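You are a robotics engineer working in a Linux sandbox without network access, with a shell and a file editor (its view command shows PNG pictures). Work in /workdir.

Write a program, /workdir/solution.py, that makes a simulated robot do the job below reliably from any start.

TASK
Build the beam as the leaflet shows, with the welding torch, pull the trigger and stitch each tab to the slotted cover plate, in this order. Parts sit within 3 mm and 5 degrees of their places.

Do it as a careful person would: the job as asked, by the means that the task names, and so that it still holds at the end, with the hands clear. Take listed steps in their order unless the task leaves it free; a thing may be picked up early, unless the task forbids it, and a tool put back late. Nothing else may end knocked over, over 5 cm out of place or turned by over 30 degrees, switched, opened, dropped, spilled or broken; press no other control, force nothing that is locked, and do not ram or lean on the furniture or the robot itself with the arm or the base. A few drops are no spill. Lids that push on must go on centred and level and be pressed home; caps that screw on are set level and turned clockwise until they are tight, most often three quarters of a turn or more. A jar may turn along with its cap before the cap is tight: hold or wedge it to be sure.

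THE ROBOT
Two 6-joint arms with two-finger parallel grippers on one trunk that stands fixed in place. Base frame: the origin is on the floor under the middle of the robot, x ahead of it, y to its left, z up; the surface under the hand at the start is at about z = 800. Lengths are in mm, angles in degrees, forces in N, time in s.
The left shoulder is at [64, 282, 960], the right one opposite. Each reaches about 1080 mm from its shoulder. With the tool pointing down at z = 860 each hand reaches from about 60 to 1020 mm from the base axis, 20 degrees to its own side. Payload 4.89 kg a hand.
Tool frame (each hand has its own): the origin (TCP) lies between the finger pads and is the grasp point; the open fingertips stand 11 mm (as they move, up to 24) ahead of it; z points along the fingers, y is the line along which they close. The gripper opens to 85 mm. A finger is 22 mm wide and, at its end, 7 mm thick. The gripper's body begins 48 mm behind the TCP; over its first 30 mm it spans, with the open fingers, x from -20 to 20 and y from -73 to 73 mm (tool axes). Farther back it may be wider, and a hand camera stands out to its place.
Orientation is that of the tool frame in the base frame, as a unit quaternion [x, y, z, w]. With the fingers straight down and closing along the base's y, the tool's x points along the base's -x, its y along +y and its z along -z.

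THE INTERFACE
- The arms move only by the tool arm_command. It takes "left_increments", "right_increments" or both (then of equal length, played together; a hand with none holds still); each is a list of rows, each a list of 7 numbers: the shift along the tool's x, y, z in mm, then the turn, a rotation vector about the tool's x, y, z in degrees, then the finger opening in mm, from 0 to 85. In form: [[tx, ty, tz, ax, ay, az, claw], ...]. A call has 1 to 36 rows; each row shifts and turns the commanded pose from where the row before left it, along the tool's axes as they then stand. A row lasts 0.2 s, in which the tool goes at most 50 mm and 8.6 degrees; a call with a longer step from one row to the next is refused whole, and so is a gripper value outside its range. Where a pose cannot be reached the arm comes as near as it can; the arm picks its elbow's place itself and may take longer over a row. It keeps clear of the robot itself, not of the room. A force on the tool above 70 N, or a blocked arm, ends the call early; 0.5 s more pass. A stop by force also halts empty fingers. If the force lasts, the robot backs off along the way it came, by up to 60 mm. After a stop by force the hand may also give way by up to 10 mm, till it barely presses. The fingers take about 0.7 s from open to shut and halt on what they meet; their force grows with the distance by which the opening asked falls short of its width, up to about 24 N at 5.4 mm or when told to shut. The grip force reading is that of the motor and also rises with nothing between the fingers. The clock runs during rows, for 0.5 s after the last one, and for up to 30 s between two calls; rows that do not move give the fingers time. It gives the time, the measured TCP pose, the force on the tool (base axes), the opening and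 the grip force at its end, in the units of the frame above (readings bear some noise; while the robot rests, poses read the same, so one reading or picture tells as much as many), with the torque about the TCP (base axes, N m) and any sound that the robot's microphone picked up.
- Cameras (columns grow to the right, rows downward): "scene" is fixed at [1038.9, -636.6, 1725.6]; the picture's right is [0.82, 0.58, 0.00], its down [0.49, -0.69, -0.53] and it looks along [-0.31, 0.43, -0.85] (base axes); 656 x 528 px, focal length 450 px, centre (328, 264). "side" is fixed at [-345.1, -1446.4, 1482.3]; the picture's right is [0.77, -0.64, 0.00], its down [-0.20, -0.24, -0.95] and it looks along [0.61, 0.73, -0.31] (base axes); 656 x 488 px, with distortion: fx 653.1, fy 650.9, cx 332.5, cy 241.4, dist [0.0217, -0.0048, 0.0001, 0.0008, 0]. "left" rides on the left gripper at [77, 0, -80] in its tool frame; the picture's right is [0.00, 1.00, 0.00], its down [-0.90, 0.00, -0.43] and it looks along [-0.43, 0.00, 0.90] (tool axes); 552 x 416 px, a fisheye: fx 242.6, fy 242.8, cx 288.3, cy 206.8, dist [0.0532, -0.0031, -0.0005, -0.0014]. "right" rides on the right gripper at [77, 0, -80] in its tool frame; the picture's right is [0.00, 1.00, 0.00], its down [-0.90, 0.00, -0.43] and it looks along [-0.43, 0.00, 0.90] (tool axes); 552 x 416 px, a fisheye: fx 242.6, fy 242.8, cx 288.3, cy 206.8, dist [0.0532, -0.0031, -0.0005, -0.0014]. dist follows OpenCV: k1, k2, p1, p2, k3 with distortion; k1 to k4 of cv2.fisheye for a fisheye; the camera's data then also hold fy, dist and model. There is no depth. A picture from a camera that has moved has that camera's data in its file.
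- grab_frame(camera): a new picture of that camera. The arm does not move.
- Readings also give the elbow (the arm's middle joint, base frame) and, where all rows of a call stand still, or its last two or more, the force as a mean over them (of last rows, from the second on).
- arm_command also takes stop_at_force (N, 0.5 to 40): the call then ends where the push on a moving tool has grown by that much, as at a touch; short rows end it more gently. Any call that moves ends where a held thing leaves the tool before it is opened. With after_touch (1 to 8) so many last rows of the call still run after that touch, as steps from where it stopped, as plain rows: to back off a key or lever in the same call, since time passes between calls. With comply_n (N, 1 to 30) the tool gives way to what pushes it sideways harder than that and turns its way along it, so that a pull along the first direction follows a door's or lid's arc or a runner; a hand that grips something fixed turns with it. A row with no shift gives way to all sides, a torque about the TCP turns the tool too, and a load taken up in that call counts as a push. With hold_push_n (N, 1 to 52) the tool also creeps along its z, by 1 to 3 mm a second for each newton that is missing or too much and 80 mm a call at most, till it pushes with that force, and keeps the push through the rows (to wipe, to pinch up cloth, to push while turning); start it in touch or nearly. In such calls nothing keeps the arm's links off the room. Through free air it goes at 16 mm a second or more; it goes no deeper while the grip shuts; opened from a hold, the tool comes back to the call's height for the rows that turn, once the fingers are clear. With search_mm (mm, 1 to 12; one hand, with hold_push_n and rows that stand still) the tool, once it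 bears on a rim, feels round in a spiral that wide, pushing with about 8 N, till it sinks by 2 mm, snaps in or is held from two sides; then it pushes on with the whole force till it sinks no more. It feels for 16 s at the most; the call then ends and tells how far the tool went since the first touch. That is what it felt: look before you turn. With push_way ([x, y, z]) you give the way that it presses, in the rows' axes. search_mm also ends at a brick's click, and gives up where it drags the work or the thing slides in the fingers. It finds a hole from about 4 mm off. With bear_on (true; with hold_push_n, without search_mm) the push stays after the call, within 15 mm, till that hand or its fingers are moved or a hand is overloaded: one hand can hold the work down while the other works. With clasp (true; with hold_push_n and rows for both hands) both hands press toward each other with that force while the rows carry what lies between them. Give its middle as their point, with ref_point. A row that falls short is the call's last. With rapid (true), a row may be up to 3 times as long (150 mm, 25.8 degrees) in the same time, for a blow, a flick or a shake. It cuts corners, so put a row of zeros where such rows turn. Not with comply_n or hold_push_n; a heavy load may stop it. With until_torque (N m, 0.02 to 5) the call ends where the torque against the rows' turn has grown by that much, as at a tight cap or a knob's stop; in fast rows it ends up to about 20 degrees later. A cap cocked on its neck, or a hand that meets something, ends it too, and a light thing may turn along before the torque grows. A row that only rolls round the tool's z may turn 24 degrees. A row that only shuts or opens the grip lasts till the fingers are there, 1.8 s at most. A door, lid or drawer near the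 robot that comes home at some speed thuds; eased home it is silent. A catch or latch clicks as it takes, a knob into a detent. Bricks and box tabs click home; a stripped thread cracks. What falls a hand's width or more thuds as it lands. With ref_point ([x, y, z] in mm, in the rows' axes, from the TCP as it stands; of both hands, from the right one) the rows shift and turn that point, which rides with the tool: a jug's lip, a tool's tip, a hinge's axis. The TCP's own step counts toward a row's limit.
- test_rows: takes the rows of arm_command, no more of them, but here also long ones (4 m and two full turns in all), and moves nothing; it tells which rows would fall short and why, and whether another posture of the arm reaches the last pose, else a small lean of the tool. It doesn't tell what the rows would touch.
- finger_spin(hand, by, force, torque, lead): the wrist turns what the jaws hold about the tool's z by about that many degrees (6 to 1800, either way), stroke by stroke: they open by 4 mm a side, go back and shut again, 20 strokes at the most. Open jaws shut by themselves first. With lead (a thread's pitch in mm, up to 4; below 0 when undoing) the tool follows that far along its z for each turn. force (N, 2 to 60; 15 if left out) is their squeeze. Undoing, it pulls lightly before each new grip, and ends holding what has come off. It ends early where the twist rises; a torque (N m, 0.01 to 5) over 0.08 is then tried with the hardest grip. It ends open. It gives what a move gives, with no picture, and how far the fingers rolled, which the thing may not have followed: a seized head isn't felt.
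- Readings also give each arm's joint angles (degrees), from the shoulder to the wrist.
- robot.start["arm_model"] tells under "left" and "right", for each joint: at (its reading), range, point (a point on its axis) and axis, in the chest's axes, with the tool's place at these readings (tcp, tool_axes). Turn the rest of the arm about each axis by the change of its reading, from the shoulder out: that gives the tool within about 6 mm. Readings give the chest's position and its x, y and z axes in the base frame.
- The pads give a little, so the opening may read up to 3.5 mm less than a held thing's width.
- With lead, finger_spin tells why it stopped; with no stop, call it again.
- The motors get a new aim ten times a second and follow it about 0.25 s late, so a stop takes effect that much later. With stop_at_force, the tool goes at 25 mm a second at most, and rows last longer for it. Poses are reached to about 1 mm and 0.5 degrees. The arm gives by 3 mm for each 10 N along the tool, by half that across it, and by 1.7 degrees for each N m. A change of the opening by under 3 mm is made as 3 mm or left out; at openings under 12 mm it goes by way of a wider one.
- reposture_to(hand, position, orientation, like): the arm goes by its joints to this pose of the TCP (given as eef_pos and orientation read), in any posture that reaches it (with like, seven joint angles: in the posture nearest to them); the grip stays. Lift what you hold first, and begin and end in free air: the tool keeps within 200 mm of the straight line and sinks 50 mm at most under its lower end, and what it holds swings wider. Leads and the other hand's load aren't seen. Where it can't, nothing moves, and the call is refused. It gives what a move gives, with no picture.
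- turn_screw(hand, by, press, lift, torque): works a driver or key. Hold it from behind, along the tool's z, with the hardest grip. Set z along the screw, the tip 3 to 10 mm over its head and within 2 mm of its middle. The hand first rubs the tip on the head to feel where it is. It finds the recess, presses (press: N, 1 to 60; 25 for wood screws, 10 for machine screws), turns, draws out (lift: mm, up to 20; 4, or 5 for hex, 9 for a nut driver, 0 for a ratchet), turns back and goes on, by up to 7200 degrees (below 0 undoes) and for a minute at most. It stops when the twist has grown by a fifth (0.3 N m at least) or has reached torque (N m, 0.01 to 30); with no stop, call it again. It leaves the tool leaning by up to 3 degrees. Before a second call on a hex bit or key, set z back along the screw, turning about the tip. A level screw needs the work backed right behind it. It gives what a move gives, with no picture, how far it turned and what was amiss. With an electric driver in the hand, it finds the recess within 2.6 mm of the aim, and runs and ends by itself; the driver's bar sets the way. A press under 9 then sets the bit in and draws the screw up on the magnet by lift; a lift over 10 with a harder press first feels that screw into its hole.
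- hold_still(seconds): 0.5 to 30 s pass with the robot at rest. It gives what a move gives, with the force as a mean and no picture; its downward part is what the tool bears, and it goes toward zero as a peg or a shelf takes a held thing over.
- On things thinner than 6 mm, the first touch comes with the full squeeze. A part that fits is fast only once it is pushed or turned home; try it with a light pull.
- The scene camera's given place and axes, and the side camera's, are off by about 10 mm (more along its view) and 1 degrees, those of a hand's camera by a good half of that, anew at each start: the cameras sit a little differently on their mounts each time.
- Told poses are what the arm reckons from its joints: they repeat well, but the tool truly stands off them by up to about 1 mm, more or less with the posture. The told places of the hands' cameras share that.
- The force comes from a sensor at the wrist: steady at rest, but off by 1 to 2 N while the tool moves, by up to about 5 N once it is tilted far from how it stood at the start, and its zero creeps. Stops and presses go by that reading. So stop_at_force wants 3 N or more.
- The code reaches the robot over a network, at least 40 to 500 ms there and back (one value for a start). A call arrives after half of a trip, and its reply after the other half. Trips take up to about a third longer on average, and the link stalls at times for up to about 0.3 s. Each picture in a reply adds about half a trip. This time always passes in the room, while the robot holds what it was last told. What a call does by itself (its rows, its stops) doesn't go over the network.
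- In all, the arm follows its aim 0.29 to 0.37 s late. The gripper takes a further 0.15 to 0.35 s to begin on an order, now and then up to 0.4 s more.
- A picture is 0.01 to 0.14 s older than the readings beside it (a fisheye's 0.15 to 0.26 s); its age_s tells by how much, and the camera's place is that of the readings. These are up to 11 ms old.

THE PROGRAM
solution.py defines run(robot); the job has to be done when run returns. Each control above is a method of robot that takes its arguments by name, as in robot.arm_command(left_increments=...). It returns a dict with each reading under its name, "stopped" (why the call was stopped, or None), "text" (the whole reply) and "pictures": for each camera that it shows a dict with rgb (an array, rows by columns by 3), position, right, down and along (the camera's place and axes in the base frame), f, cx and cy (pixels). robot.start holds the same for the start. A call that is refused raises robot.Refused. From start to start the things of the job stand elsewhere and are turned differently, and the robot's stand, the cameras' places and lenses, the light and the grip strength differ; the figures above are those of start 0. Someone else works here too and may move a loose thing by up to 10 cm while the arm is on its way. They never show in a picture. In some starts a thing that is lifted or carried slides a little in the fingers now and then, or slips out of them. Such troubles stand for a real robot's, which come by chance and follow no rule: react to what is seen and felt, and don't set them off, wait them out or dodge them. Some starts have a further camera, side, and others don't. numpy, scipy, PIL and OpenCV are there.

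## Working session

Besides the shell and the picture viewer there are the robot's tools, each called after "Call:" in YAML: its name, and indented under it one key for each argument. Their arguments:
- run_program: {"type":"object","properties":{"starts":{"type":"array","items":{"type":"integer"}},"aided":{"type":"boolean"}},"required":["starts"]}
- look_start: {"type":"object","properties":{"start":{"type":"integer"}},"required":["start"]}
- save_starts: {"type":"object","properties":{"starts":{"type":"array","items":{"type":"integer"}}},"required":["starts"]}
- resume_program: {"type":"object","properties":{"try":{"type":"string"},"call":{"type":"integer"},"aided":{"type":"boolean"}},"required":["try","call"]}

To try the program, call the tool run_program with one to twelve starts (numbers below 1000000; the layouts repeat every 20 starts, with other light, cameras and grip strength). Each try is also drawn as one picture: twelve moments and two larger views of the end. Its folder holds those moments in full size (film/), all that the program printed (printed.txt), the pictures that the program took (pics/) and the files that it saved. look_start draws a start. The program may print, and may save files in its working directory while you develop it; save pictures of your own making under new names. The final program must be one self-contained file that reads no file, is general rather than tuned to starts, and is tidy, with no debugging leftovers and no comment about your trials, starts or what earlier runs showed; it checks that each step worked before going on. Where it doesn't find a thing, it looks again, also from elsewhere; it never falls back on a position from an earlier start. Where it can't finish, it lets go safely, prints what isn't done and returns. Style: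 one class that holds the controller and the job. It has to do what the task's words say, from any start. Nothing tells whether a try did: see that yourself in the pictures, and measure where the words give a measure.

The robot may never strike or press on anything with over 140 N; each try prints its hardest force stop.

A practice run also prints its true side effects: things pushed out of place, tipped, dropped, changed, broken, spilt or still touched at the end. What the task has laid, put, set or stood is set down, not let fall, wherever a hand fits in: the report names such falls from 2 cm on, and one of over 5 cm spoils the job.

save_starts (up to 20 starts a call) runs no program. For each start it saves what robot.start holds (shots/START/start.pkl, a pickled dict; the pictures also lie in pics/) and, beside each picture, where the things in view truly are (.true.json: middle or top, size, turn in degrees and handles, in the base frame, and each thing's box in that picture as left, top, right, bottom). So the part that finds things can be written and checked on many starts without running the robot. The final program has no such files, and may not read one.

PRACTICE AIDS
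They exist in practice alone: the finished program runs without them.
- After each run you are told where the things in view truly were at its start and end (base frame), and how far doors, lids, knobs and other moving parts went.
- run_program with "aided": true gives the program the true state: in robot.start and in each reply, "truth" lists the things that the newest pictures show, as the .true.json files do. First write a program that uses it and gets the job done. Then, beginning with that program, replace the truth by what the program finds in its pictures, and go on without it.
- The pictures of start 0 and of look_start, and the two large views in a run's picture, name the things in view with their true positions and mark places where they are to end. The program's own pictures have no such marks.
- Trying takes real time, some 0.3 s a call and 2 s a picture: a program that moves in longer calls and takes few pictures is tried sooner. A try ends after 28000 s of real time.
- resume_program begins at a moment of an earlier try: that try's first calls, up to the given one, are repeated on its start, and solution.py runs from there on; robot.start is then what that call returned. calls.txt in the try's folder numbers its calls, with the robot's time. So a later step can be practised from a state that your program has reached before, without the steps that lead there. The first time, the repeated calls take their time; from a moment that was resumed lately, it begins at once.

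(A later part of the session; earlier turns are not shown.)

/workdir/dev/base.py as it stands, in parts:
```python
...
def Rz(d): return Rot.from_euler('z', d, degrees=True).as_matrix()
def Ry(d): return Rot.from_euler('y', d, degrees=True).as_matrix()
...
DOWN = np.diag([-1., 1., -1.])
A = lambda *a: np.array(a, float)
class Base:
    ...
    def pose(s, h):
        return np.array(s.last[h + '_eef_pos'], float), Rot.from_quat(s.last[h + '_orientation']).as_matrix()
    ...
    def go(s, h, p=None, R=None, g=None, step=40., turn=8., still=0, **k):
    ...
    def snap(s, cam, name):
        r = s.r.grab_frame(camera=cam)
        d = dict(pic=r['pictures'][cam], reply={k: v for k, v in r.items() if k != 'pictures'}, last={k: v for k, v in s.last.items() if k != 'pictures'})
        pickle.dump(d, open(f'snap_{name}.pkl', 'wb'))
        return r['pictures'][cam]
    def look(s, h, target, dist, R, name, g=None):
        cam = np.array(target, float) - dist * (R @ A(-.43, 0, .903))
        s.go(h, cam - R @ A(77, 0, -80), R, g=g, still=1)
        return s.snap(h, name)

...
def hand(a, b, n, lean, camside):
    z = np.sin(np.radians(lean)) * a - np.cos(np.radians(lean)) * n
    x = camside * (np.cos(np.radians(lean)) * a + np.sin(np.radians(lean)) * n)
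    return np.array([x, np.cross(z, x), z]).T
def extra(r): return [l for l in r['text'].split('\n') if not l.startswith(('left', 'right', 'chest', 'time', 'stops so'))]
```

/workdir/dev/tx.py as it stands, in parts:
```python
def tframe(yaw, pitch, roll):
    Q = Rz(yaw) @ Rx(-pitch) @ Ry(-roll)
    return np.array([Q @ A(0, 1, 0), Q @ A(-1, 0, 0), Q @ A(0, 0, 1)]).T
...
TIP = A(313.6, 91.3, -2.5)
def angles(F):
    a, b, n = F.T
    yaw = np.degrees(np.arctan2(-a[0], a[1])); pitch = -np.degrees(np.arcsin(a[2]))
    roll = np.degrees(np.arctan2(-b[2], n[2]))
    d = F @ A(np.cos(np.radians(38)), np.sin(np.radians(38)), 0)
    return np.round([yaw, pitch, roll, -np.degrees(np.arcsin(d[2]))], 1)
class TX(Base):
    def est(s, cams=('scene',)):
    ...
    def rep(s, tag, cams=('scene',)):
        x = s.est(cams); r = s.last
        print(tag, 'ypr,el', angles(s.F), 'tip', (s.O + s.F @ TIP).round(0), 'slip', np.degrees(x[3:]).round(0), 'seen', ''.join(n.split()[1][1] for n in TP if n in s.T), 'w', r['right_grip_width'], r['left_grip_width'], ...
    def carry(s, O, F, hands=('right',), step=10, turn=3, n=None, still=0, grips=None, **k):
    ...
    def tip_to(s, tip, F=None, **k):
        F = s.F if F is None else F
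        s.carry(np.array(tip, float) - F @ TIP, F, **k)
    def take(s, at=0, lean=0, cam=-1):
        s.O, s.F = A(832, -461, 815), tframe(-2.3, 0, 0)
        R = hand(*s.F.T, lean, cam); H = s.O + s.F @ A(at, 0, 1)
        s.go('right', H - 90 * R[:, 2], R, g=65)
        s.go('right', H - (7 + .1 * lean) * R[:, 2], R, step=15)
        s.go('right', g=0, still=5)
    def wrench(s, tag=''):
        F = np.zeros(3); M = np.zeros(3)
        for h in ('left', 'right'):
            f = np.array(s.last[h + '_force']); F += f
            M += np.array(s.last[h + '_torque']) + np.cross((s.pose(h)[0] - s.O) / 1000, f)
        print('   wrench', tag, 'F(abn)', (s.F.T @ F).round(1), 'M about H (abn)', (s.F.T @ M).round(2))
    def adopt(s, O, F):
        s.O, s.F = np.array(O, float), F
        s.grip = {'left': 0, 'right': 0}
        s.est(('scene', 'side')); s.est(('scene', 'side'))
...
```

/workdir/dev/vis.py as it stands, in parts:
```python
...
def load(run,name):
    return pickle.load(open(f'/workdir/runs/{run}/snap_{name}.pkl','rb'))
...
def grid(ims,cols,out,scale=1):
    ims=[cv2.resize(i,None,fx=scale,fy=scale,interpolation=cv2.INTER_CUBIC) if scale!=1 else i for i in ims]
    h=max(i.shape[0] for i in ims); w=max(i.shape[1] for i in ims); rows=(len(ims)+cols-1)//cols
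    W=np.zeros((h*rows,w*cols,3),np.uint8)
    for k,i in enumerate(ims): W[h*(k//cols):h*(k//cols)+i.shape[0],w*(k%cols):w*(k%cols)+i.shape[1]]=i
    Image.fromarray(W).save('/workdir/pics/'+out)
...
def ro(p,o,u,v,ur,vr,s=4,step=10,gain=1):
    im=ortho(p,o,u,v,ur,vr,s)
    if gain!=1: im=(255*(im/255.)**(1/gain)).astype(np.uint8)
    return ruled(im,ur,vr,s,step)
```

View /workdir/pics/tq.png

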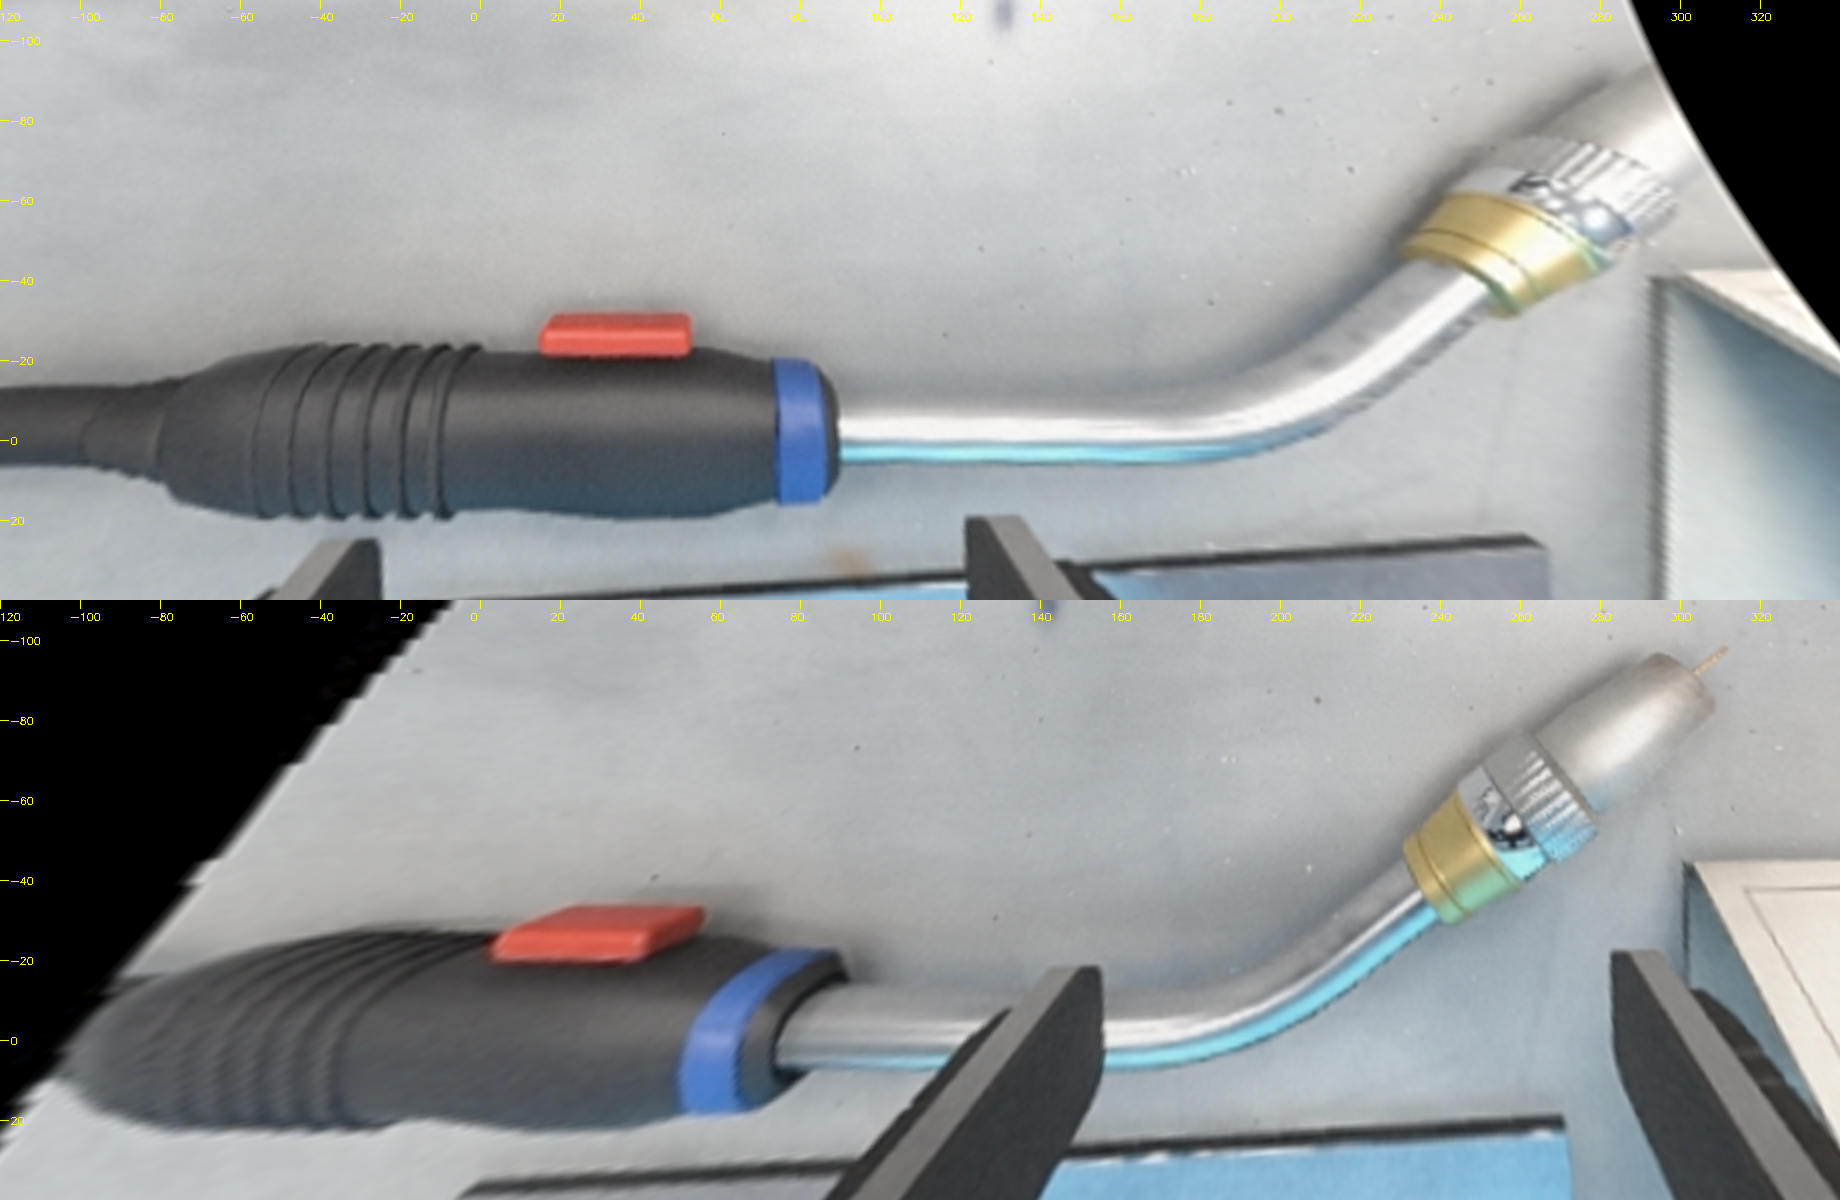

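```bash
cd /workdir; cat >> dev/tx.py <<'EOF'
    def neck(s, lean, t=112, deep=0, tilt=0):
        d = s.F @ A(.788, .616, 0); n = Rot.from_rotvec(d * np.radians(tilt)).apply(s.F[:, 2])
        R = hand(d, None, n, lean, 1)
        return s.O + s.F @ TIP - t * d - deep * R[:, 2], R
    def both(s, goal, n, still=0, test=False, **k):
        rows = {}
        for h, (p1, R1) in goal.items():
            p0, R0 = s.aim[h]; rv = Rot.from_matrix(R0.T @ R1).as_rotvec(degrees=True); R = R0; rows[h] = []
            for i in range(n):
                rows[h].append([float(v) for v in [*(R.T @ (p1 - p0) / n), *(rv / n), s.grip[h]]]); R = R @ Rot.from_rotvec(rv / n, degrees=True).as_matrix()
            rows[h] += [[0, 0, 0, 0, 0, 0, s.grip[h]]] * still
            s.aim[h] = (p1, R1)
        s.last = s.r.arm_command(**{h + '_increments': rows[h] for h in rows}, **k)
        if s.last['stopped']: print('STOP', s.last['stopped'])
EOF
cat > dev/e13.py <<'EOF'
def run(robot):
    b = TX(robot); b.quiet = True
    B = ('left', 'right'); C = ('scene', 'left')
    b.take(0, 15, 1)
    b.carry(b.O + A(0, 0, 25), tframe(0, -8, 0)); b.rep('up')
    b.carry(A(635 + 130, -185 - 170, 850), tframe(10, -14, 0)); b.rep('stage')
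    b.carry(A(635 + 130, -185 - 170, 836), tframe(10, -14, 0), step=3, still=2); b.rep('stage low')
    P, R = b.neck(-10, deep=2)
    b.go('left', P - 110 * R[:, 2], R, g=55); b.snap('left', 'pre'); b.rep('left near', C)
    P, R = b.neck(-10, deep=2)
    b.go('left', P, R, step=15, still=1); print(b.pose('left')[0] - P)
    b.go('left', g=0, still=5); b.rep('left grips', C)
    b.go('right', g=62, still=4); b.rep('right open', C)
    R = hand(*b.F.T, 35, 1); T = b.O + b.F @ A(44, 2, 0) - 5 * R[:, 2]
    b.go('right', T, R, step=10, turn=5, still=1); b.rep('right moved', C)
    b.go('right', g=0, still=5); b.rep('right grips', C); b.wrench()
    b.snap('scene', 'g')
    for p, r, z in ((-5, 5, 930), (10, 10, 910), (25, 15, 900), (40, 20, 900), (55, 25, 900)):
        b.tip_to((650, -109, z), tframe(5, p, r), hands=B, still=3); b.rep('p%d' % p, C); b.wrench()
    P, R = b.neck(25, deep=2)
    print('pivot', P - b.pose('left')[0])
    b.go('left', b.aim['left'][0], Rot.from_rotvec(b.aim['left'][1][:, 1] * np.radians(35)).as_matrix() @ b.aim['left'][1], turn=3, still=2)
    print(np.degrees(Rot.from_matrix(R.T @ b.aim['left'][1]).as_rotvec()))
    b.rep('pivoted', C); b.wrench()
    b.snap('scene', 'a0'); b.snap('side', 'as0'); b.snap('right', 'r0'); b.snap('left', 'l0')
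EOF
cat dev/base.py dev/tx.py dev/e13.py > solution.py
```

```text
(no output)
```

Call:
resume_program:
  try: "006_start0"
  call: 83
  aided: true

```text
start 0: the program ran to its end; ended at 237 s after 49 calls; force stops 0; side effects: none; picture: runs/014_start0/film.png
truly, at the start (base frame, mm): long notched rail middle [665.0, 197.0, 829.0], turned 0.0 degrees; long notched rail middle [665.0, 157.0, 829.0], turned 0.0 degrees; short cross rib middle [584.0, 87.0, 831.0], turned -90.0 degrees; short cross rib middle [638.0, 87.0, 831.0], turned -90.0 degrees; short cross rib middle [692.0, 87.0, 831.0], turned -90.0 degrees; short cross rib middle [746.0, 87.0, 831.0], turned -90.0 degrees; slotted cover plate middle [665.0, -9.0, 827.0], turned 0.0 degrees; welding torch middle [795.0, -341.0, 814.0], turned -144.0 degrees; trigger mode dial middle [780.0, 395.0, 1068.0], turned to 0.0 degrees (shut 0.0, open 70.0); current dial middle [780.0, 515.0, 1068.0], turned to 100.0 degrees (shut 0.0, open 200.0); welding magnet middle [605.0, 276.0, 808.0], turned 10.0 degrees; steel test coupon middle [600.0, -385.0, 803.0], turned -86.0 degrees; magnetic earth clamp middle [595.0, 415.0, 831.0], turned -90.0 degrees; welder power switch middle [780.0, 530.0, 985.0], turned to 90.0 degrees (shut 0.0, open 90.0); beam jig middle [635.0, -185.0, 813.0], turned -90.0 degrees; steel test coupon middle [682.0, -393.0, 803.0], turned -94.0 degrees
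truly, at the end (base frame, mm): long notched rail middle [615.0, -185.0, 832.0], turned -90.0 degrees; long notched rail middle [655.0, -185.0, 832.0], turned -90.0 degrees; short cross rib middle [636.0, -259.0, 834.0], turned 0.0 degrees; short cross rib middle [636.0, -210.0, 834.0], turned 0.0 degrees; short cross rib middle [635.0, -160.0, 834.0], turned 0.0 degrees; short cross rib middle [634.0, -109.0, 834.0], turned 0.0 degrees; slotted cover plate middle [635.0, -184.0, 854.0], turned -89.0 degrees; welding torch middle [706.0, -225.0, 822.0], turned -141.0 degrees; gas nozzle middle [672.0, -53.0, 828.0], turned -141.0 degrees; beam jig middle [635.0, -185.0, 813.0], turned -90.0 degrees; torch trigger middle [726.0, -301.0, 819.0], slid to -0.0 (shut 0.0, open 4.0); leaflet middle [908.0, 62.0, 933.0], turned -91.0 degrees; beam parts board middle [665.0, 85.0, 812.0], turned -90.0 degrees; steel test coupon middle [682.0, -393.0, 803.0], turned -94.0 degrees; flat steel plate middle [908.0, -329.0, 803.0], turned -88.0 degrees; steel test coupon middle [600.0, -385.0, 803.0], turned -86.0 degrees
truly, parts that move: trigger mode dial turns from 0 (shut) to 70 (open) degrees: 0 at the start, 0 to 0 on the way, 0 at the end; current dial turns from 0 (shut) to 200 (open) degrees: 100 at the start, 100 to 100 on the way, 100 at the end; welder power switch turns from 0 (shut) to 90 (open) degrees: 90 at the start, 90 to 90 on the way, 90 at the end; torch trigger slides from 0 (shut) to 4 (open) mm: -0 at the start, -0 to 4.1 on the way, -0 at the end
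n oro w 61.9 15.7 F [0.5, 1.3, -2.5] [0.2, -1.2, 0.9] Tq [ 0.21 -0.13  0.13] trig -0.0 []
right moved ypr,el [ 8.3 -7.3 -2.3 -7.2] tip [628. -63. 875.] slip [-0. -0. -0.] seen oro w 61.9 15.7 F [0.2, 0.5, -1.8] [0.0, -1.1, 0.6] Tq [ 0.11 -0.1   0.06] trig -0.0 []
right grips ypr,el [ 8.3 -7.5 -2.3 -7.4] tip [628. -63. 875.] slip [-0. -0.  0.] seen oro w 39.5 15.7 F [-0.8, 0.4, -1.6] [1.7, -0.9, 0.6] Tq [ 0.17 -0.23  0.44] trig 4.1 ['heard: click']
   wrench  F(abn) [-0.7 -0.9 -0.9] M about H (abn) [ 0.28 -0.5  -0.5 ]
p-5 ypr,el [ 5.  -6.3  5.2 -1.8] tip [ 649. -109.  935.] slip [-0. -1. -0.] seen oro w 39.5 15.7 F [-0.5, -0.8, -12.4] [1.2, 2.2, 2.9] Tq [0.1  0.02 0.39] trig 4.1 []
   wrench  F(abn) [ 0.3  0.  -9.6] M about H (abn) [ 0.24 -0.08 -0.45]
off left 5.1 []
p10 ypr,el [ 5.2  8.3  7.6 11.3] tip [ 649. -107.  918.] slip [ 2. -2. -0.] seen oro w 39.5 15.7 F [1.7, -2.4, -16.5] [-1.4, 3.0, 5.9] Tq [0.08 0.1  0.2 ] trig 4.1 []
   wrench  F(abn) [  2.1   1.  -10.4] M about H (abn) [ 0.32 -0.61 -0.41]
off left 5.3 []
off right 4.6 []
p25 ypr,el [ 5.2 24.5 13.1 27. ] tip [ 648. -108.  903.] slip [ 2. -1.  0.] seen oro w 39.5 15.7 F [2.3, -6.8, -15.9] [-1.5, 6.9, 5.2] Tq [0.15 0.11 0.15] trig 4.1 []
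   wrench  F(abn) [ 4.5  1.4 -9.7] M about H (abn) [ 0.51 -0.89 -0.58]
off left 5.4 []
off right 6.5 []
p40 ypr,el [ 5.5 39.3 16.1 39.1] tip [ 647. -105.  904.] slip [ 4. -1.  0.] seen oro w 40.0 15.7 F [6.3, -11.5, -15.6] [-4.5, 10.6, 4.6] Tq [0.23 0.18 0.12] trig 4.1 []
   wrench  F(abn) [ 6.1  0.9 -9.3] M about H (abn) [ 0.68 -1.45 -0.44]
off left 5.5 []
off right 7.0 []
p55 ypr,el [ 8.2 52.8 -2.  38. ] tip [633. -80. 922.] slip [24. -3.  1.] seen oro w 40.9 17.9 F [6.9, -12.1, -14.3] [-4.6, 11.0, 3.3] Tq [-0.04  0.13  0.07] trig 4.0 []
   wrench  F(abn) [ 7.9 -2.4 -7.7] M about H (abn) [ 0.58 -1.81  0.13]
pivot [-4.58569833  4.67305967  3.3623703 ]
STOP stopped in row 7 (right hand): the held thing left the tool; the commanded pose is now the measured one
go left [ 718.6 -131.8  987.7] err [-1.83 -1.22 -0.13] [ -9.32 -12.39   3.61] F [1.7, 0.5, 0.3] w 0.0 t 234.6
[-25.04623847 -44.71326034  -5.8133229 ]
pivoted ypr,el [ 0.8 -1.2 -6.3 -4.8] tip [654. -31. 830.] slip [  7. -54.  -3.] seen oro w 0.0 0.0 F [-0.6, 0.6, 1.6] [1.7, 0.5, 0.3] Tq [-0.01  0.   -0.05] trig -0.0 ['heard: thud', 'stopped in row 7 (right hand): the held thing left the tool; the commanded pose is now the measured one']
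   wrench  F(abn) [ 1.1 -0.9  2. ] M about H (abn) [ 0.27  0.06 -0.56]
```

View /workdir/runs/014_start0/film.png

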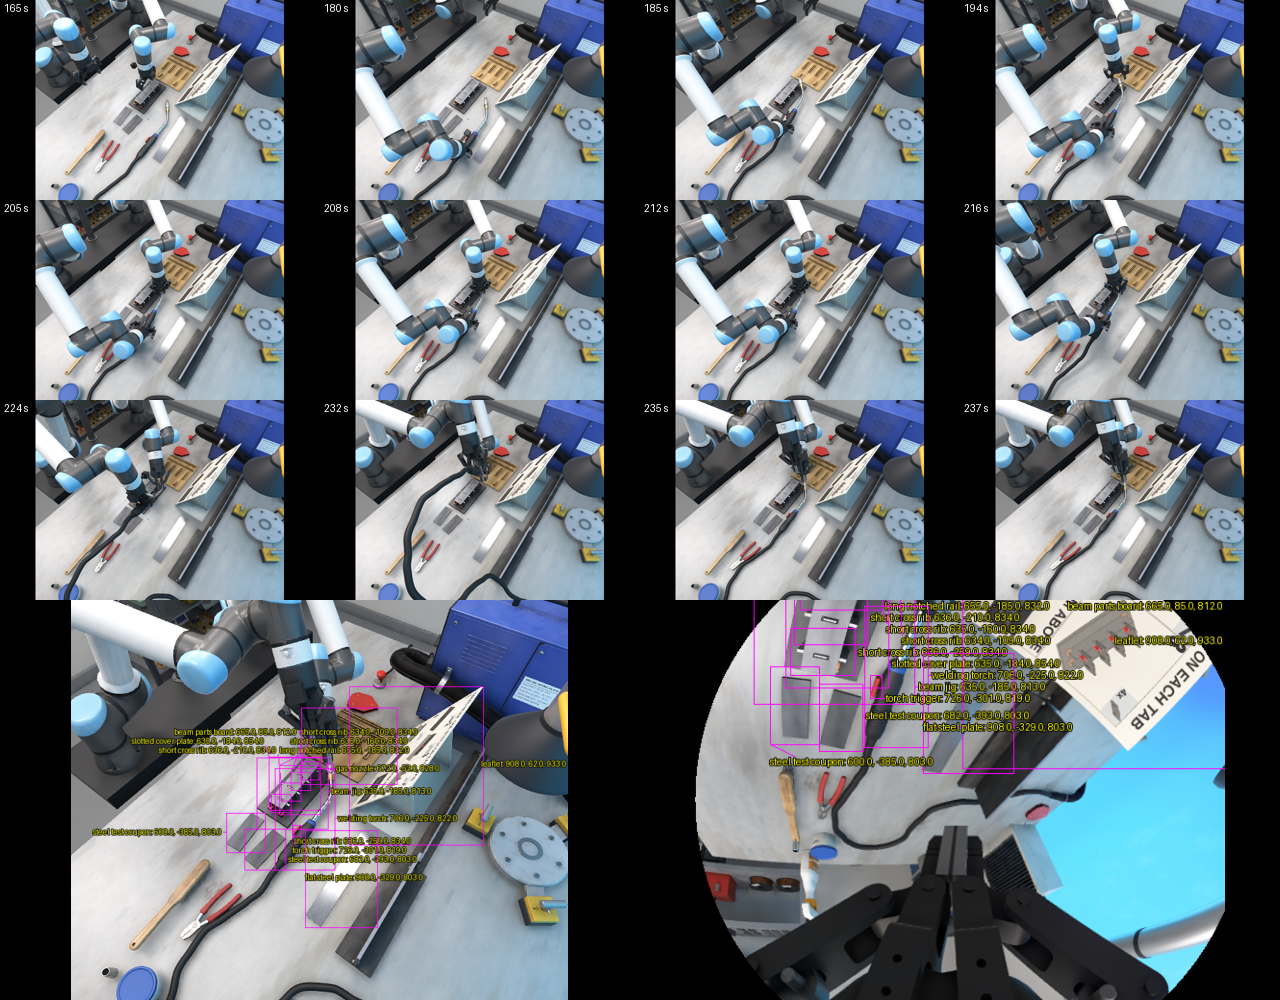

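```bash
cd /workdir; head -12 runs/014_start0/printed.txt | cut -c1-230; ls runs/014_start0/pics | tail -30; tail -50 runs/014_start0/calls.txt | tr '\n' ';'
```

```text
up ypr,el [-0.2 -1.   0.  -0.8] tip [ 742. -147.  841.] slip [-0.  7. -0.] seen or w 35.6 85.1 F [0.3, 1.2, -8.8] [0.2, 0.0, 0.4] Tq [ 0.07  0.26 -0.07] trig -0.0 []
stage ypr,el [ 7.8 -3.8  2.3 -1.6] tip [632. -58. 866.] slip [-3. 10. -2.] seen or w 36.1 85.1 F [0.4, -1.8, -7.8] [0.1, -0.2, 0.4] Tq [ 0.15  0.09 -0.39] trig -0.0 []
stage low ypr,el [ 8.8 -7.4  4.7 -3. ] tip [628. -61. 869.] slip [-5.  7. -1.] seen or w 37.2 85.1 F [1.6, -1.6, -5.5] [0.1, -0.4, 0.3] Tq [ 0.37  0.26 -0.84] trig -0.0 []
left near ypr,el [ 8.6 -7.6  4.1 -3.5] tip [629. -61. 869.] slip [ 1. -0. -0.] seen oro w 37.2 55.2 F [1.2, -1.8, -5.1] [0.4, -0.1, 0.5] Tq [ 0.37  0.24 -0.73] trig -0.0 []
[-2.04080255 -0.92526747  0.01410444]
left grips ypr,el [ 8.6 -7.5  4.  -3.4] tip [629. -61. 869.] slip [0. 0. 0.] seen oro w 37.2 15.7 F [1.8, -2.5, -4.8] [4.2, 2.1, 2.0] Tq [ 0.34  0.21 -0.6 ] trig -0.0 []
right open ypr,el [ 8.4 -7.3 -2.8 -7.5] tip [628. -63. 875.] slip [ 7.  0. -0.] seen oro w 61.9 15.7 F [0.5, 1.3, -2.5] [0.2, -1.2, 0.9] Tq [ 0.21 -0.13  0.13] trig -0.0 []
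right moved ypr,el [ 8.3 -7.3 -2.3 -7.2] tip [628. -63. 875.] slip [-0. -0. -0.] seen oro w 61.9 15.7 F [0.2, 0.5, -1.8] [0.0, -1.1, 0.6] Tq [ 0.11 -0.1   0.06] trig -0.0 []
right grips ypr,el [ 8.3 -7.5 -2.3 -7.4] tip [628. -63. 875.] slip [-0. -0.  0.] seen oro w 39.5 15.7 F [-0.8, 0.4, -1.6] [1.7, -0.9, 0.6] Tq [ 0.17 -0.23  0.44] trig 4.1 ['heard: click']
   wrench  F(abn) [-0.7 -0.9 -0.9] M about H (abn) [ 0.28 -0.5  -0.5 ]
p-5 ypr,el [ 5.  -6.3  5.2 -1.8] tip [ 649. -109.  935.] slip [-0. -1. -0.] seen oro w 39.5 15.7 F [-0.5, -0.8, -12.4] [1.2, 2.2, 2.9] Tq [0.1  0.02 0.39] trig 4.1 []
   wrench  F(abn) [ 0.3  0.  -9.6] M about H (abn) [ 0.24 -0.08 -0.45]
141_left.json
141_left.png
143_scene.json
143_scene.png
144_left.json
144_left.png
146_scene.json
146_scene.png
147_left.json
147_left.png
149_scene.json
149_scene.png
150_left.json
150_left.png
152_scene.json
152_scene.png
153_left.json
153_left.png
155_scene.json
155_scene.png
156_left.json
156_left.png
157_scene.json
157_scene.png
158_side.json
158_side.png
159_right.json
159_right.png
160_left.json
160_left.png
83 168.9 s arm_command;84 172.3 s arm_command;85 174.3 s arm_command;86 176.9 s arm_command;87 179.4 s arm_command;88 179.9 s grab_frame;89 184.3 s arm_command;90 184.6 s grab_frame;91 189.1 s arm_command;92 189.3 s grab_frame;93 193.9 s arm_command;94 194.1 s grab_frame;95 194.5 s grab_frame;96 194.8 s grab_frame;97 198.4 s arm_command;98 201.2 s arm_command;99 201.5 s grab_frame;100 201.8 s grab_frame;101 205.3 s arm_command;102 205.5 s grab_frame;103 205.8 s grab_frame;104 208.0 s arm_command;105 208.2 s grab_frame;106 208.5 s grab_frame;107 211.1 s arm_command;108 211.3 s grab_frame;109 211.6 s grab_frame;110 212.0 s grab_frame;111 215.6 s arm_command;112 215.8 s grab_frame;113 216.2 s grab_frame;114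 219.3 s arm_command;115 219.5 s grab_frame;116 219.9 s grab_frame;117 223.3 s arm_command;118 223.5 s grab_frame;119 223.8 s grab_frame;120 227.4 s arm_command;121 227.6 s grab_frame;122 227.9 s grab_frame;123 231.5 s arm_command;124 231.7 s grab_frame;125 232.1 s grab_frame;126 234.6 s arm_command;127 234.8 s grab_frame;128 235.2 s grab_frame;129 235.6 s grab_frame;130 235.9 s grab_frame;131 236.3 s grab_frame;132 236.6 s grab_frame;
```

```bash
cd /workdir; sed -i 's/^TIP = .*/TIP = A(315.3, 92.5, -2.5)/' dev/tx.py; cat >> dev/tx.py <<'EOF'
    def path(s, pts, hands, **k):
        # pts: list of (tip, rows); pure shifts
        t = s.O + s.F @ TIP; rows = {h: [] for h in hands}
        for q, n in pts:
            for h in hands: rows[h] += [[*map(float, s.aim[h][1].T @ (np.array(q) - t) / n), 0, 0, 0, s.grip[h]]] * n
            for h in hands: s.aim[h] = (s.aim[h][0] + q - t, s.aim[h][1])
            s.O = s.O + q - t; t = np.array(q, float)
        for i in range(0, len(rows[hands[0]]), 36):
            s.last = s.r.arm_command(**{h + '_increments': rows[h][i:i + 36] for h in hands}, **k)
            if s.last['stopped'] or extra(s.last): print('PATH', s.last['stopped'], extra(s.last))
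    def both_on(s):
        s.take(-25, 20)
        s.tip_to((753, -144, 830), tframe(-2.3, 0, 0))
        s.tip_to((753, -144, 845), tframe(-2.3, 0, 15))
        s.tip_to((730, -130, 868), tframe(0, 0, 20)); s.est()
        s.tip_to((660, -90, 885), tframe(0, 0, 20)); s.est()
        R = hand(*s.F.T, -42, -1); T = s.O + s.F @ A(46, 4.5, 0)
        s.go('left', A(560, 0, 1080), R, g=65)
        s.go('left', T - 100 * R[:, 2], R, g=65)
        s.go('left', T - 5 * R[:, 2], R, step=15, still=2)
        s.go('left', g=0, still=4); s.rep('pressed', ('scene', 'left'))
    def inspect2(s):
        s.go('left', g=62, still=4)
        s.go('left', s.aim['left'][0] - 100 * s.aim['left'][1][:, 2])
        s.go('left', A(520, 100, 1100), g=85)
        s.go('right', s.aim['right'][0] + A(90, -90, 0))
        s.look('left', (635, -135, 857), 130, Rz(-90) @ Ry(15) @ DOWN, 'bead')
        s.look('left', (635, -235, 857), 130, Rz(-90) @ Ry(5) @ DOWN, 'bead2')
        s.go('left', A(500, 150, 1080), DOWN)
        s.look('left', (790, 440, 1080), 330, Rz(40) @ Ry(-50) @ DOWN, 'panel')
EOF
cat > dev/e14.py <<'EOF'
def run(robot):
    b = TX(robot); b.quiet = True
    B = ('left', 'right'); C = ('scene', 'left')
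    b.both_on()
    for y, p, r in ((-109, 8, 25), (-160, 16, 28), (-210, 24, 30), (-259, 33, 32)):
        b.tip_to((627, y, 885), tframe(0, p, r), hands=B, still=1); b.est(C)
        b.tip_to((627, y, 875), tframe(0, p, r), hands=B, still=1); b.rep('y%d' % y, C); b.wrench()
        b.path([(A(627, y, 858), 3), (A(627, y, 858), 3), (A(645, y, 858), 18), (A(645, y, 858), 2), (A(645, y, 885), 2)], B)
        b.snap('scene', 's%d' % -y); b.rep('after', C)
    b.inspect2()
EOF
cat dev/base.py dev/tx.py dev/e14.py > solution.py
cat > dev/beads.py <<'EOF'
import sys; sys.path.insert(0,'/workdir/dev')
from vis import *
run=sys.argv[1]
p=load(run,'bead')['pic']; q=load(run,'bead2')['pic']
ims=[ro(p,(636,-135,857),(0,1,0),(1,0,0),(-50,50),(-35,35),6),ro(q,(636,-235,857),(0,1,0),(1,0,0),(-50,50),(-35,35),6)][::-1]
ims.append(np.ascontiguousarray(load(run,'panel')['pic']['rgb'][::-1,::-1]))
grid(ims,3,'beads.png',1)
EOF
```

```text
(no output)
```

Call:
resume_program:
  try: "006_start0"
  call: 83
  aided: true

```text
start 0: the program ran to its end; ended at 261 s after 66 calls; force stops 0; side effects: none; picture: runs/015_start0/film.png
truly, at the start (base frame, mm): long notched rail middle [665.0, 197.0, 829.0], turned 0.0 degrees; long notched rail middle [665.0, 157.0, 829.0], turned 0.0 degrees; short cross rib middle [584.0, 87.0, 831.0], turned -90.0 degrees; short cross rib middle [638.0, 87.0, 831.0], turned -90.0 degrees; short cross rib middle [692.0, 87.0, 831.0], turned -90.0 degrees; short cross rib middle [746.0, 87.0, 831.0], turned -90.0 degrees; slotted cover plate middle [665.0, -9.0, 827.0], turned 0.0 degrees; welding torch middle [795.0, -341.0, 814.0], turned -144.0 degrees; trigger mode dial middle [780.0, 395.0, 1068.0], turned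 to 0.0 degrees (shut 0.0, open 70.0); current dial middle [780.0, 515.0, 1068.0], turned to 100.0 degrees (shut 0.0, open 200.0); welding magnet middle [605.0, 276.0, 808.0], turned 10.0 degrees; steel test coupon middle [600.0, -385.0, 803.0], turned -86.0 degrees; magnetic earth clamp middle [595.0, 415.0, 831.0], turned -90.0 degrees; welder power switch middle [780.0, 530.0, 985.0], turned to 90.0 degrees (shut 0.0, open 90.0); beam jig middle [635.0, -185.0, 813.0], turned -90.0 degrees; steel test coupon middle [682.0, -393.0, 803.0], turned -94.0 degrees
truly, at the end (base frame, mm): long notched rail middle [615.0, -185.0, 832.0], turned -90.0 degrees; long notched rail middle [655.0, -185.0, 832.0], turned -90.0 degrees; short cross rib middle [636.0, -259.0, 834.0], turned 0.0 degrees; short cross rib middle [636.0, -210.0, 834.0], turned 0.0 degrees; short cross rib middle [636.0, -160.0, 834.0], turned 0.0 degrees; short cross rib middle [636.0, -110.0, 834.0], turned 0.0 degrees; slotted cover plate middle [636.0, -184.0, 854.0], turned -90.0 degrees; welding torch middle [643.0, -427.0, 821.0], turned -122.0 degrees; trigger mode dial middle [780.0, 395.0, 1068.0], turned to 0.0 degrees (shut 0.0, open 70.0); pliers middle [683.0, -612.0, 808.0], turned -82.0 degrees; torch trigger middle [686.0, -491.0, 819.0], slid to -0.0 (shut 0.0, open 4.0); current dial middle [780.0, 515.0, 1068.0], turned to 100.0 degrees (shut 0.0, open 200.0); gas test button middle [782.0, 462.0, 985.0], slid to -0.0 (shut 0.0, open 4.0); wire brush middle [595.0, -650.0, 820.0], turned 93.0 degrees; gel tub lid middle [681.0, -826.0, 851.0], turned -90.0 degrees; welder power switch middle [780.0, 530.0, 985.0], turned to 90.0 degrees (shut 0.0, open 90.0)
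truly, parts that move: trigger mode dial turns from 0 (shut) to 70 (open) degrees: 0 at the start, 0 to 0 on the way, 0 at the end; current dial turns from 0 (shut) to 200 (open) degrees: 100 at the start, 100 to 100 on the way, 100 at the end; welder power switch turns from 0 (shut) to 90 (open) degrees: 90 at the start, 90 to 90 on the way, 90 at the end; torch trigger slides from 0 (shut) to 4 (open) mm: -0 at the start, -0 to 4 on the way, -0 at the end; gas test button slides from 0 (shut) to 4 (open) mm: -0 at the start, -0 to -0 on the way, -0 at the end
pressed ypr,el [ 2.6 -4.1 18.9  8.2] tip [643. -93. 909.] slip [ 1. -1.  0.] seen oro w 35.6 40.0 F [-7.3, 1.2, -11.9] [7.7, -0.6, 2.5] Tq [-0.02  0.12  0.42] trig 4.0 ['heard: click']
off left 4.8 []
off right 4.1 []
off left 4.9 []
y-109 ypr,el [ 0.5  8.  24.8 21.5] tip [ 625. -110.  875.] slip [ 0. -0.  0.] seen oro w 35.6 39.5 F [-1.5, -2.2, -18.8] [2.5, 3.6, 8.9] Tq [0.07 0.27 0.1 ] trig 4.0 []
   wrench  F(abn) [ 2.8  3.1 -9.1] M about H (abn) [ 0.28 -0.52 -0.15]
after ypr,el [ 0.3  8.2 24.  21.1] tip [ 646. -109.  885.] slip [ 1.  0. -0.] seen oro w 35.6 39.5 F [-1.4, -4.1, -18.8] [2.3, 4.8, 8.4] Tq [0.04 0.29 0.1 ] trig 4.0 []
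off left 4.1 []
off left 4.1 []
y-160 ypr,el [-0.  16.  27.9 29.7] tip [ 628. -160.  876.] slip [ 0.  0. -0.] seen oro w 35.6 39.5 F [0.7, -6.7, -17.4] [1.0, 8.4, 7.4] Tq [0.15 0.11 0.09] trig 4.0 []
   wrench  F(abn) [ 4.4  2.8 -8.9] M about H (abn) [ 0.42 -0.85 -0.08]
after ypr,el [-0.3 15.9 27.7 29.4] tip [ 645. -160.  885.] slip [ 0.  0. -0.] seen oro w 35.6 40.0 F [2.6, -7.6, -17.4] [-1.3, 9.8, 6.5] Tq [0.1  0.22 0.02] trig 4.0 []
y-210 ypr,el [ 0.  24.1 29.6 36.8] tip [ 627. -210.  875.] slip [0. 0. 0.] seen oro w 35.6 40.0 F [4.4, -10.4, -16.4] [-2.6, 12.0, 5.8] Tq [0.06 0.06 0.18] trig 4.0 []
   wrench  F(abn) [ 5.8  2.9 -8.7] M about H (abn) [ 0.46 -1.2   0.05]
after ypr,el [-0.1 23.8 30.  36.8] tip [ 628. -209.  861.] slip [-0. -0. -0.] seen oro w 35.6 40.0 F [6.4, -12.2, -10.8] [-4.5, 13.7, 1.1] Tq [0.17 0.08 0.06] trig 4.0 []
off left 78.4 []
off right 89.8 []
off left 118.0 []
off right 133.6 []
y-259 ypr,el [ 0.8 25.4 30.  38. ] tip [ 622. -216.  868.] slip [ 2. -7. -3.] seen oro w 35.6 40.0 F [1.0, -0.5, -21.9] [1.1, 2.3, 11.8] Tq [ 0.27 -0.08  0.11] trig 4.0 []
   wrench  F(abn) [ 5.9  2.3 -8.3] M about H (abn) [ 0.56 -1.17 -0.  ]
after ypr,el [ 1.7 24.1 28.8 36.4] tip [ 616. -218.  869.] slip [ 1. -1.  0.] seen oro w 35.6 40.0 F [-5.5, 14.5, -18.9] [7.4, -12.9, 8.3] Tq [ 0.25 -0.35  0.04] trig 4.0 []
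STOP stopped in row 3 (right hand): the held thing left the tool; the commanded pose is now the measured one
go left [ 703.7 -412.5 1138.4] err [ -38.82   61.1  -107.26] [18.68  5.95  0.66] F [1.2, 0.7, -0.4] w 62.4 t 241.9
```

```bash
cd /workdir; python dev/beads.py 015_start0; head -8 runs/015_start0/printed.txt | cut -c1-220
```

```text
pressed ypr,el [ 2.6 -4.1 18.9  8.2] tip [643. -93. 909.] slip [ 1. -1.  0.] seen oro w 35.6 40.0 F [-7.3, 1.2, -11.9] [7.7, -0.6, 2.5] Tq [-0.02  0.12  0.42] trig 4.0 ['heard: click']
off left 4.8 []
off right 4.1 []
off left 4.9 []
y-109 ypr,el [ 0.5  8.  24.8 21.5] tip [ 625. -110.  875.] slip [ 0. -0.  0.] seen oro w 35.6 39.5 F [-1.5, -2.2, -18.8] [2.5, 3.6, 8.9] Tq [0.07 0.27 0.1 ] trig 4.0 []
   wrench  F(abn) [ 2.8  3.1 -9.1] M about H (abn) [ 0.28 -0.52 -0.15]
after ypr,el [ 0.3  8.2 24.  21.1] tip [ 646. -109.  885.] slip [ 1.  0. -0.] seen oro w 35.6 39.5 F [-1.4, -4.1, -18.8] [2.3, 4.8, 8.4] Tq [0.04 0.29 0.1 ] trig 4.0 []
off left 4.1 []
```

View /workdir/pics/beads.png

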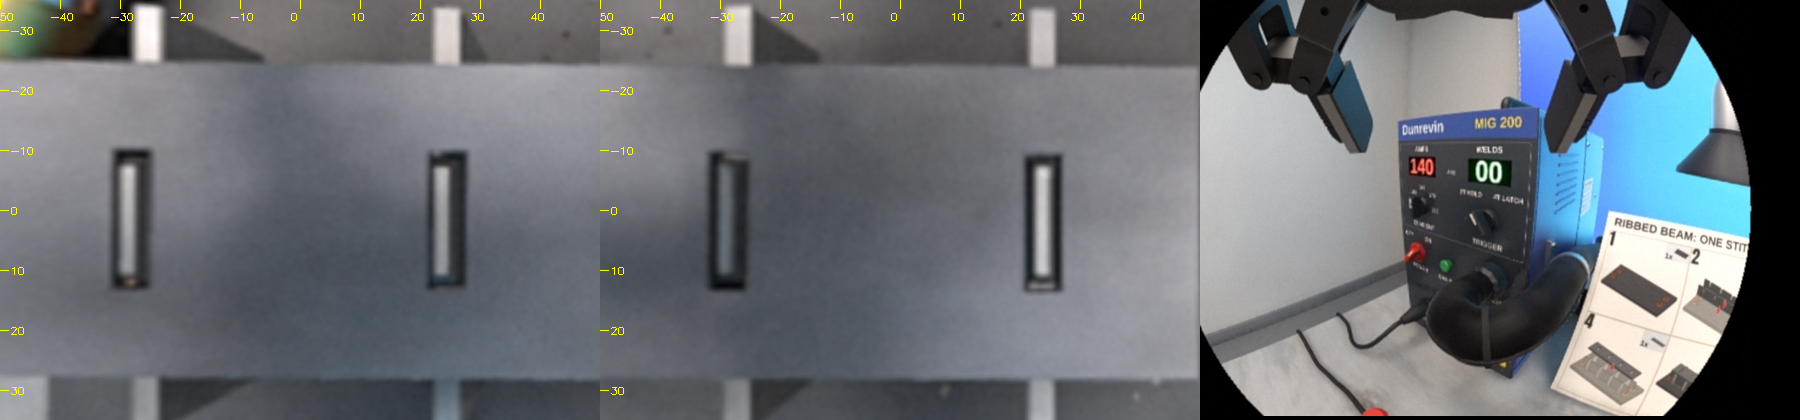

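```bash
cd /workdir; cat > dev/e15.py <<'EOF'
def run(robot):
    b = TX(robot); b.quiet = True
    B = ('left', 'right'); C = ('scene',)
    b.adopt((709, -262, 1150), tframe(0, 48, 32)); b.rep('start')
    log = []
    def meas():
        F = np.zeros(3); M = np.zeros(3)
        for h in B:
            f = np.array(b.last[h + '_force']); F += f
            M += np.array(b.last[h + '_torque']) + np.cross((b.pose(h)[0] - b.O) / 1000, f)
        return F, M
    T = (645, -109, 890)
    for y, p, r in ((0, 48, 32), (12, 48, 32), (24, 48, 32), (24, 48, 20), (12, 48, 20), (0, 48, 20), (-12, 48, 20), (-12, 48, 32), (0, 48, 32), (0, 58, 32), (0, 58, 20), (0, 66, 10), (0, 48, 32), (0, 40, 40)):
        b.tip_to(T, tframe(y, p, r), hands=B, still=4); txt = b.last['text']
        m = meas(); e = max(np.linalg.norm(b.pose(h)[0] - b.aim[h][0]) for h in B)
        b.est(C); log.append((dict(b.aim), b.O.copy(), b.F.copy(), m))
        if e > 15: print('short', y, p, r, txt[:1500]); break
    b.grip = {h: 70 for h in B}; b.both(dict(b.aim), 1, still=8)
    for aim, O, F, m in log[::-1]:
        b.both(aim, 10, still=4); b.O = O
        f0, m0 = meas(); f, mm = m[0] - f0, m[1] - m0
        print(angles(F), 'F', (F.T @ f).round(1), 'M abn', (F.T @ mm).round(2), 'M xyz', mm.round(2), 'off', (F.T @ m0).round(2))
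EOF
cat dev/base.py dev/tx.py dev/e15.py > solution.py
```

```text
(no output)
```

Call:
resume_program:
  try: "012_start0"
  call: 140
  aided: true

```text
start 0: the program ran to its end; ended at 319 s after 40 calls; force stops 0; side effects: none; picture: runs/016_start0/film.png
truly, at the start (base frame, mm): long notched rail middle [665.0, 197.0, 829.0], turned 0.0 degrees; long notched rail middle [665.0, 157.0, 829.0], turned 0.0 degrees; short cross rib middle [584.0, 87.0, 831.0], turned -90.0 degrees; short cross rib middle [638.0, 87.0, 831.0], turned -90.0 degrees; short cross rib middle [692.0, 87.0, 831.0], turned -90.0 degrees; short cross rib middle [746.0, 87.0, 831.0], turned -90.0 degrees; slotted cover plate middle [665.0, -9.0, 827.0], turned 0.0 degrees; welding torch middle [795.0, -341.0, 814.0], turned -144.0 degrees; trigger mode dial middle [780.0, 395.0, 1068.0], turned to 0.0 degrees (shut 0.0, open 70.0); current dial middle [780.0, 515.0, 1068.0], turned to 100.0 degrees (shut 0.0, open 200.0); welding magnet middle [605.0, 276.0, 808.0], turned 10.0 degrees; steel test coupon middle [600.0, -385.0, 803.0], turned -86.0 degrees; magnetic earth clamp middle [595.0, 415.0, 831.0], turned -90.0 degrees; welder power switch middle [780.0, 530.0, 985.0], turned to 90.0 degrees (shut 0.0, open 90.0); beam jig middle [635.0, -185.0, 813.0], turned -90.0 degrees; steel test coupon middle [682.0, -393.0, 803.0], turned -94.0 degrees
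truly, at the end (base frame, mm): long notched rail middle [615.0, -191.0, 832.0], turned -90.0 degrees; long notched rail middle [655.0, -190.0, 832.0], turned -90.0 degrees; short cross rib middle [635.0, -265.0, 834.0], turned 0.0 degrees; short cross rib middle [635.0, -215.0, 834.0], turned 0.0 degrees; short cross rib middle [635.0, -165.0, 834.0], turned 0.0 degrees; short cross rib middle [636.0, -115.0, 834.0], turned 0.0 degrees; slotted cover plate middle [635.0, -190.0, 854.0], turned -91.0 degrees; welding torch middle [770.0, -357.0, 814.0], turned -140.0 degrees; gas nozzle middle [735.0, -185.0, 813.0], turned -140.0 degrees; beam jig middle [635.0, -190.0, 813.0], turned -90.0 degrees; steel test coupon middle [682.0, -393.0, 803.0], turned -94.0 degrees; steel test coupon middle [600.0, -385.0, 803.0], turned -86.0 degrees; torch trigger middle [791.0, -433.0, 815.0], slid to -0.0 (shut 0.0, open 4.0); flat steel plate middle [908.0, -329.0, 803.0], turned -88.0 degrees; leaflet middle [908.0, 62.0, 933.0], turned -91.0 degrees
truly, parts that move: trigger mode dial turns from 0 (shut) to 70 (open) degrees: 0 at the start, 0 to 0 on the way, 0 at the end; current dial turns from 0 (shut) to 200 (open) degrees: 100 at the start, 100 to 100 on the way, 100 at the end; welder power switch turns from 0 (shut) to 90 (open) degrees: 90 at the start, 90 to 90 on the way, 90 at the end; torch trigger slides from 0 (shut) to 4 (open) mm: 4 at the start, -0 to 4.1 on the way, -0 at the end
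o far: 58 N']
short 0 58 20 time_s: 276.5
left_eef_pos: [572.9, -159.3, 1165.0]
left_orientation: [0.133, -0.271, 0.952, -0.049]
left_force: [2.5, -0.5, 0.0]
left_torque: [-0.09, -0.37, -0.24]
left_grip_width: 0.0
left_finger_force: 19.5
left_joint angles: [33.6, 65.4, 0.0, 59.2, 272.6, 74.7, 136.0]
left_elbow: [378.0, 199.9, 1136.9]
left hand out of reach, approached as far as the arm can: row 1 (row 1: joint 4 at its end (1 is at the shoulder); short by 8.0 mm and 1.0 degrees)
right_eef_pos: [506.9, -177.6, 1206.9]
right_orientation: [0.565, -0.194, 0.779, -0.188]
right_force: [-1.5, 1.3, 1.0]
right_torque: [0.11, 0.17, -0.23]
right_grip_width: 0.0
right_finger_force: 19.1
right_joint angles: [27.7, 17.1, 0.0, 128.3, 254.9, 121.7, -158.1]
right_elbow: [167.0, -356.0, 1365.9]
left joints allow a turn about the tool's z of: [310.0, -40.0]
right joints allow a turn about the tool's z of: [330.0, -10.0]
chest position: [0.0, -0.1, 959.9]
chest axes: [[1.0, 0.0, 0.0], [0.0, 1.0, 0.0], [0.0, 0.0, 1.0]]
hardest press of base, trunk or arm so far: 58 N
stops so far: 1
[ 1. -0.  0.  0.] F [ 0.7  0.5 -0.1] M abn [-0.68  0.19  0.22] M xyz [-0.17 -0.68  0.22] off [ 0.63 -0.23 -1.01]
STOP stopped in row 3 (left hand): the arm was blocked (forearm on something outside); the commanded pose is now the measured one
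[ 1.2  0.  -0.   0. ] F [ 0.7  0.5 -0.4] M abn [-0.55  0.26 -0.02] M xyz [-0.25 -0.55 -0.02] off [ 0.55 -0.21 -0.78]
[ 22.7  13.3 -71.4 -22.7] F [-14.2 -13.2  -5.4] M abn [-0.05  1.83 -0.88] M xyz [-1.42 -0.28  1.43] off [ 0.52 -0.62  0.14]
[-8.6 48.4 28.1 51.4] F [  6.2   2.7 -11.2] M abn [ 0.11 -1.37  1.01] M xyz [0.91 1.09 0.94] off [ 0.27 -0.08 -0.3 ]
[-11.2  47.7  20.   46.5] F [10.5 -0.  -9.8] M abn [ 0.14 -1.81  0.83] M xyz [1.61 0.83 0.84] off [ 0.42 -0.2  -0.15]
[ 1.  46.2 18.6 44.8] F [ 9.1  0.6 -8.5] M abn [ 0.57 -1.62  0.05] M xyz [ 1.51  0.83 -0.02] off [ 0.14 -0.07 -0.2 ]
[12.8 48.7 18.5 46.1] F [  3.    2.5 -12.5] M abn [ 0.43 -0.37 -0.02] M xyz [ 0.27  0.42 -0.26] off [ 0.2   0.06 -0.41]
[23.6 49.  13.7 43.6] F [ 5.3  2.7 -9.2] M abn [ 0.79 -0.43 -0.51] M xyz [ 0.4   0.42 -0.86] off [ 0.06  0.01 -0.26]
[23.3 48.1 28.4 51.4] F [ 7.1  6.7 -6.6] M abn [ 0.58 -1.1  -1.21] M xyz [ 1.43  0.6  -0.79] off [ 0.21  0.25 -0.33]
[11.4 48.1 31.6 53.3] F [ 7.2  5.1 -7.6] M abn [ 0.64 -1.52 -0.65] M xyz [ 1.48  0.92 -0.31] off [ 0.18  0.21 -0.33]
[-0.  48.2 31.7 53.4] F [ 7.7  4.6 -8.6] M abn [ 0.29 -1.99  0.05] M xyz [1.66 1.01 0.51] off [ 0.42  0.09 -0.41]
```

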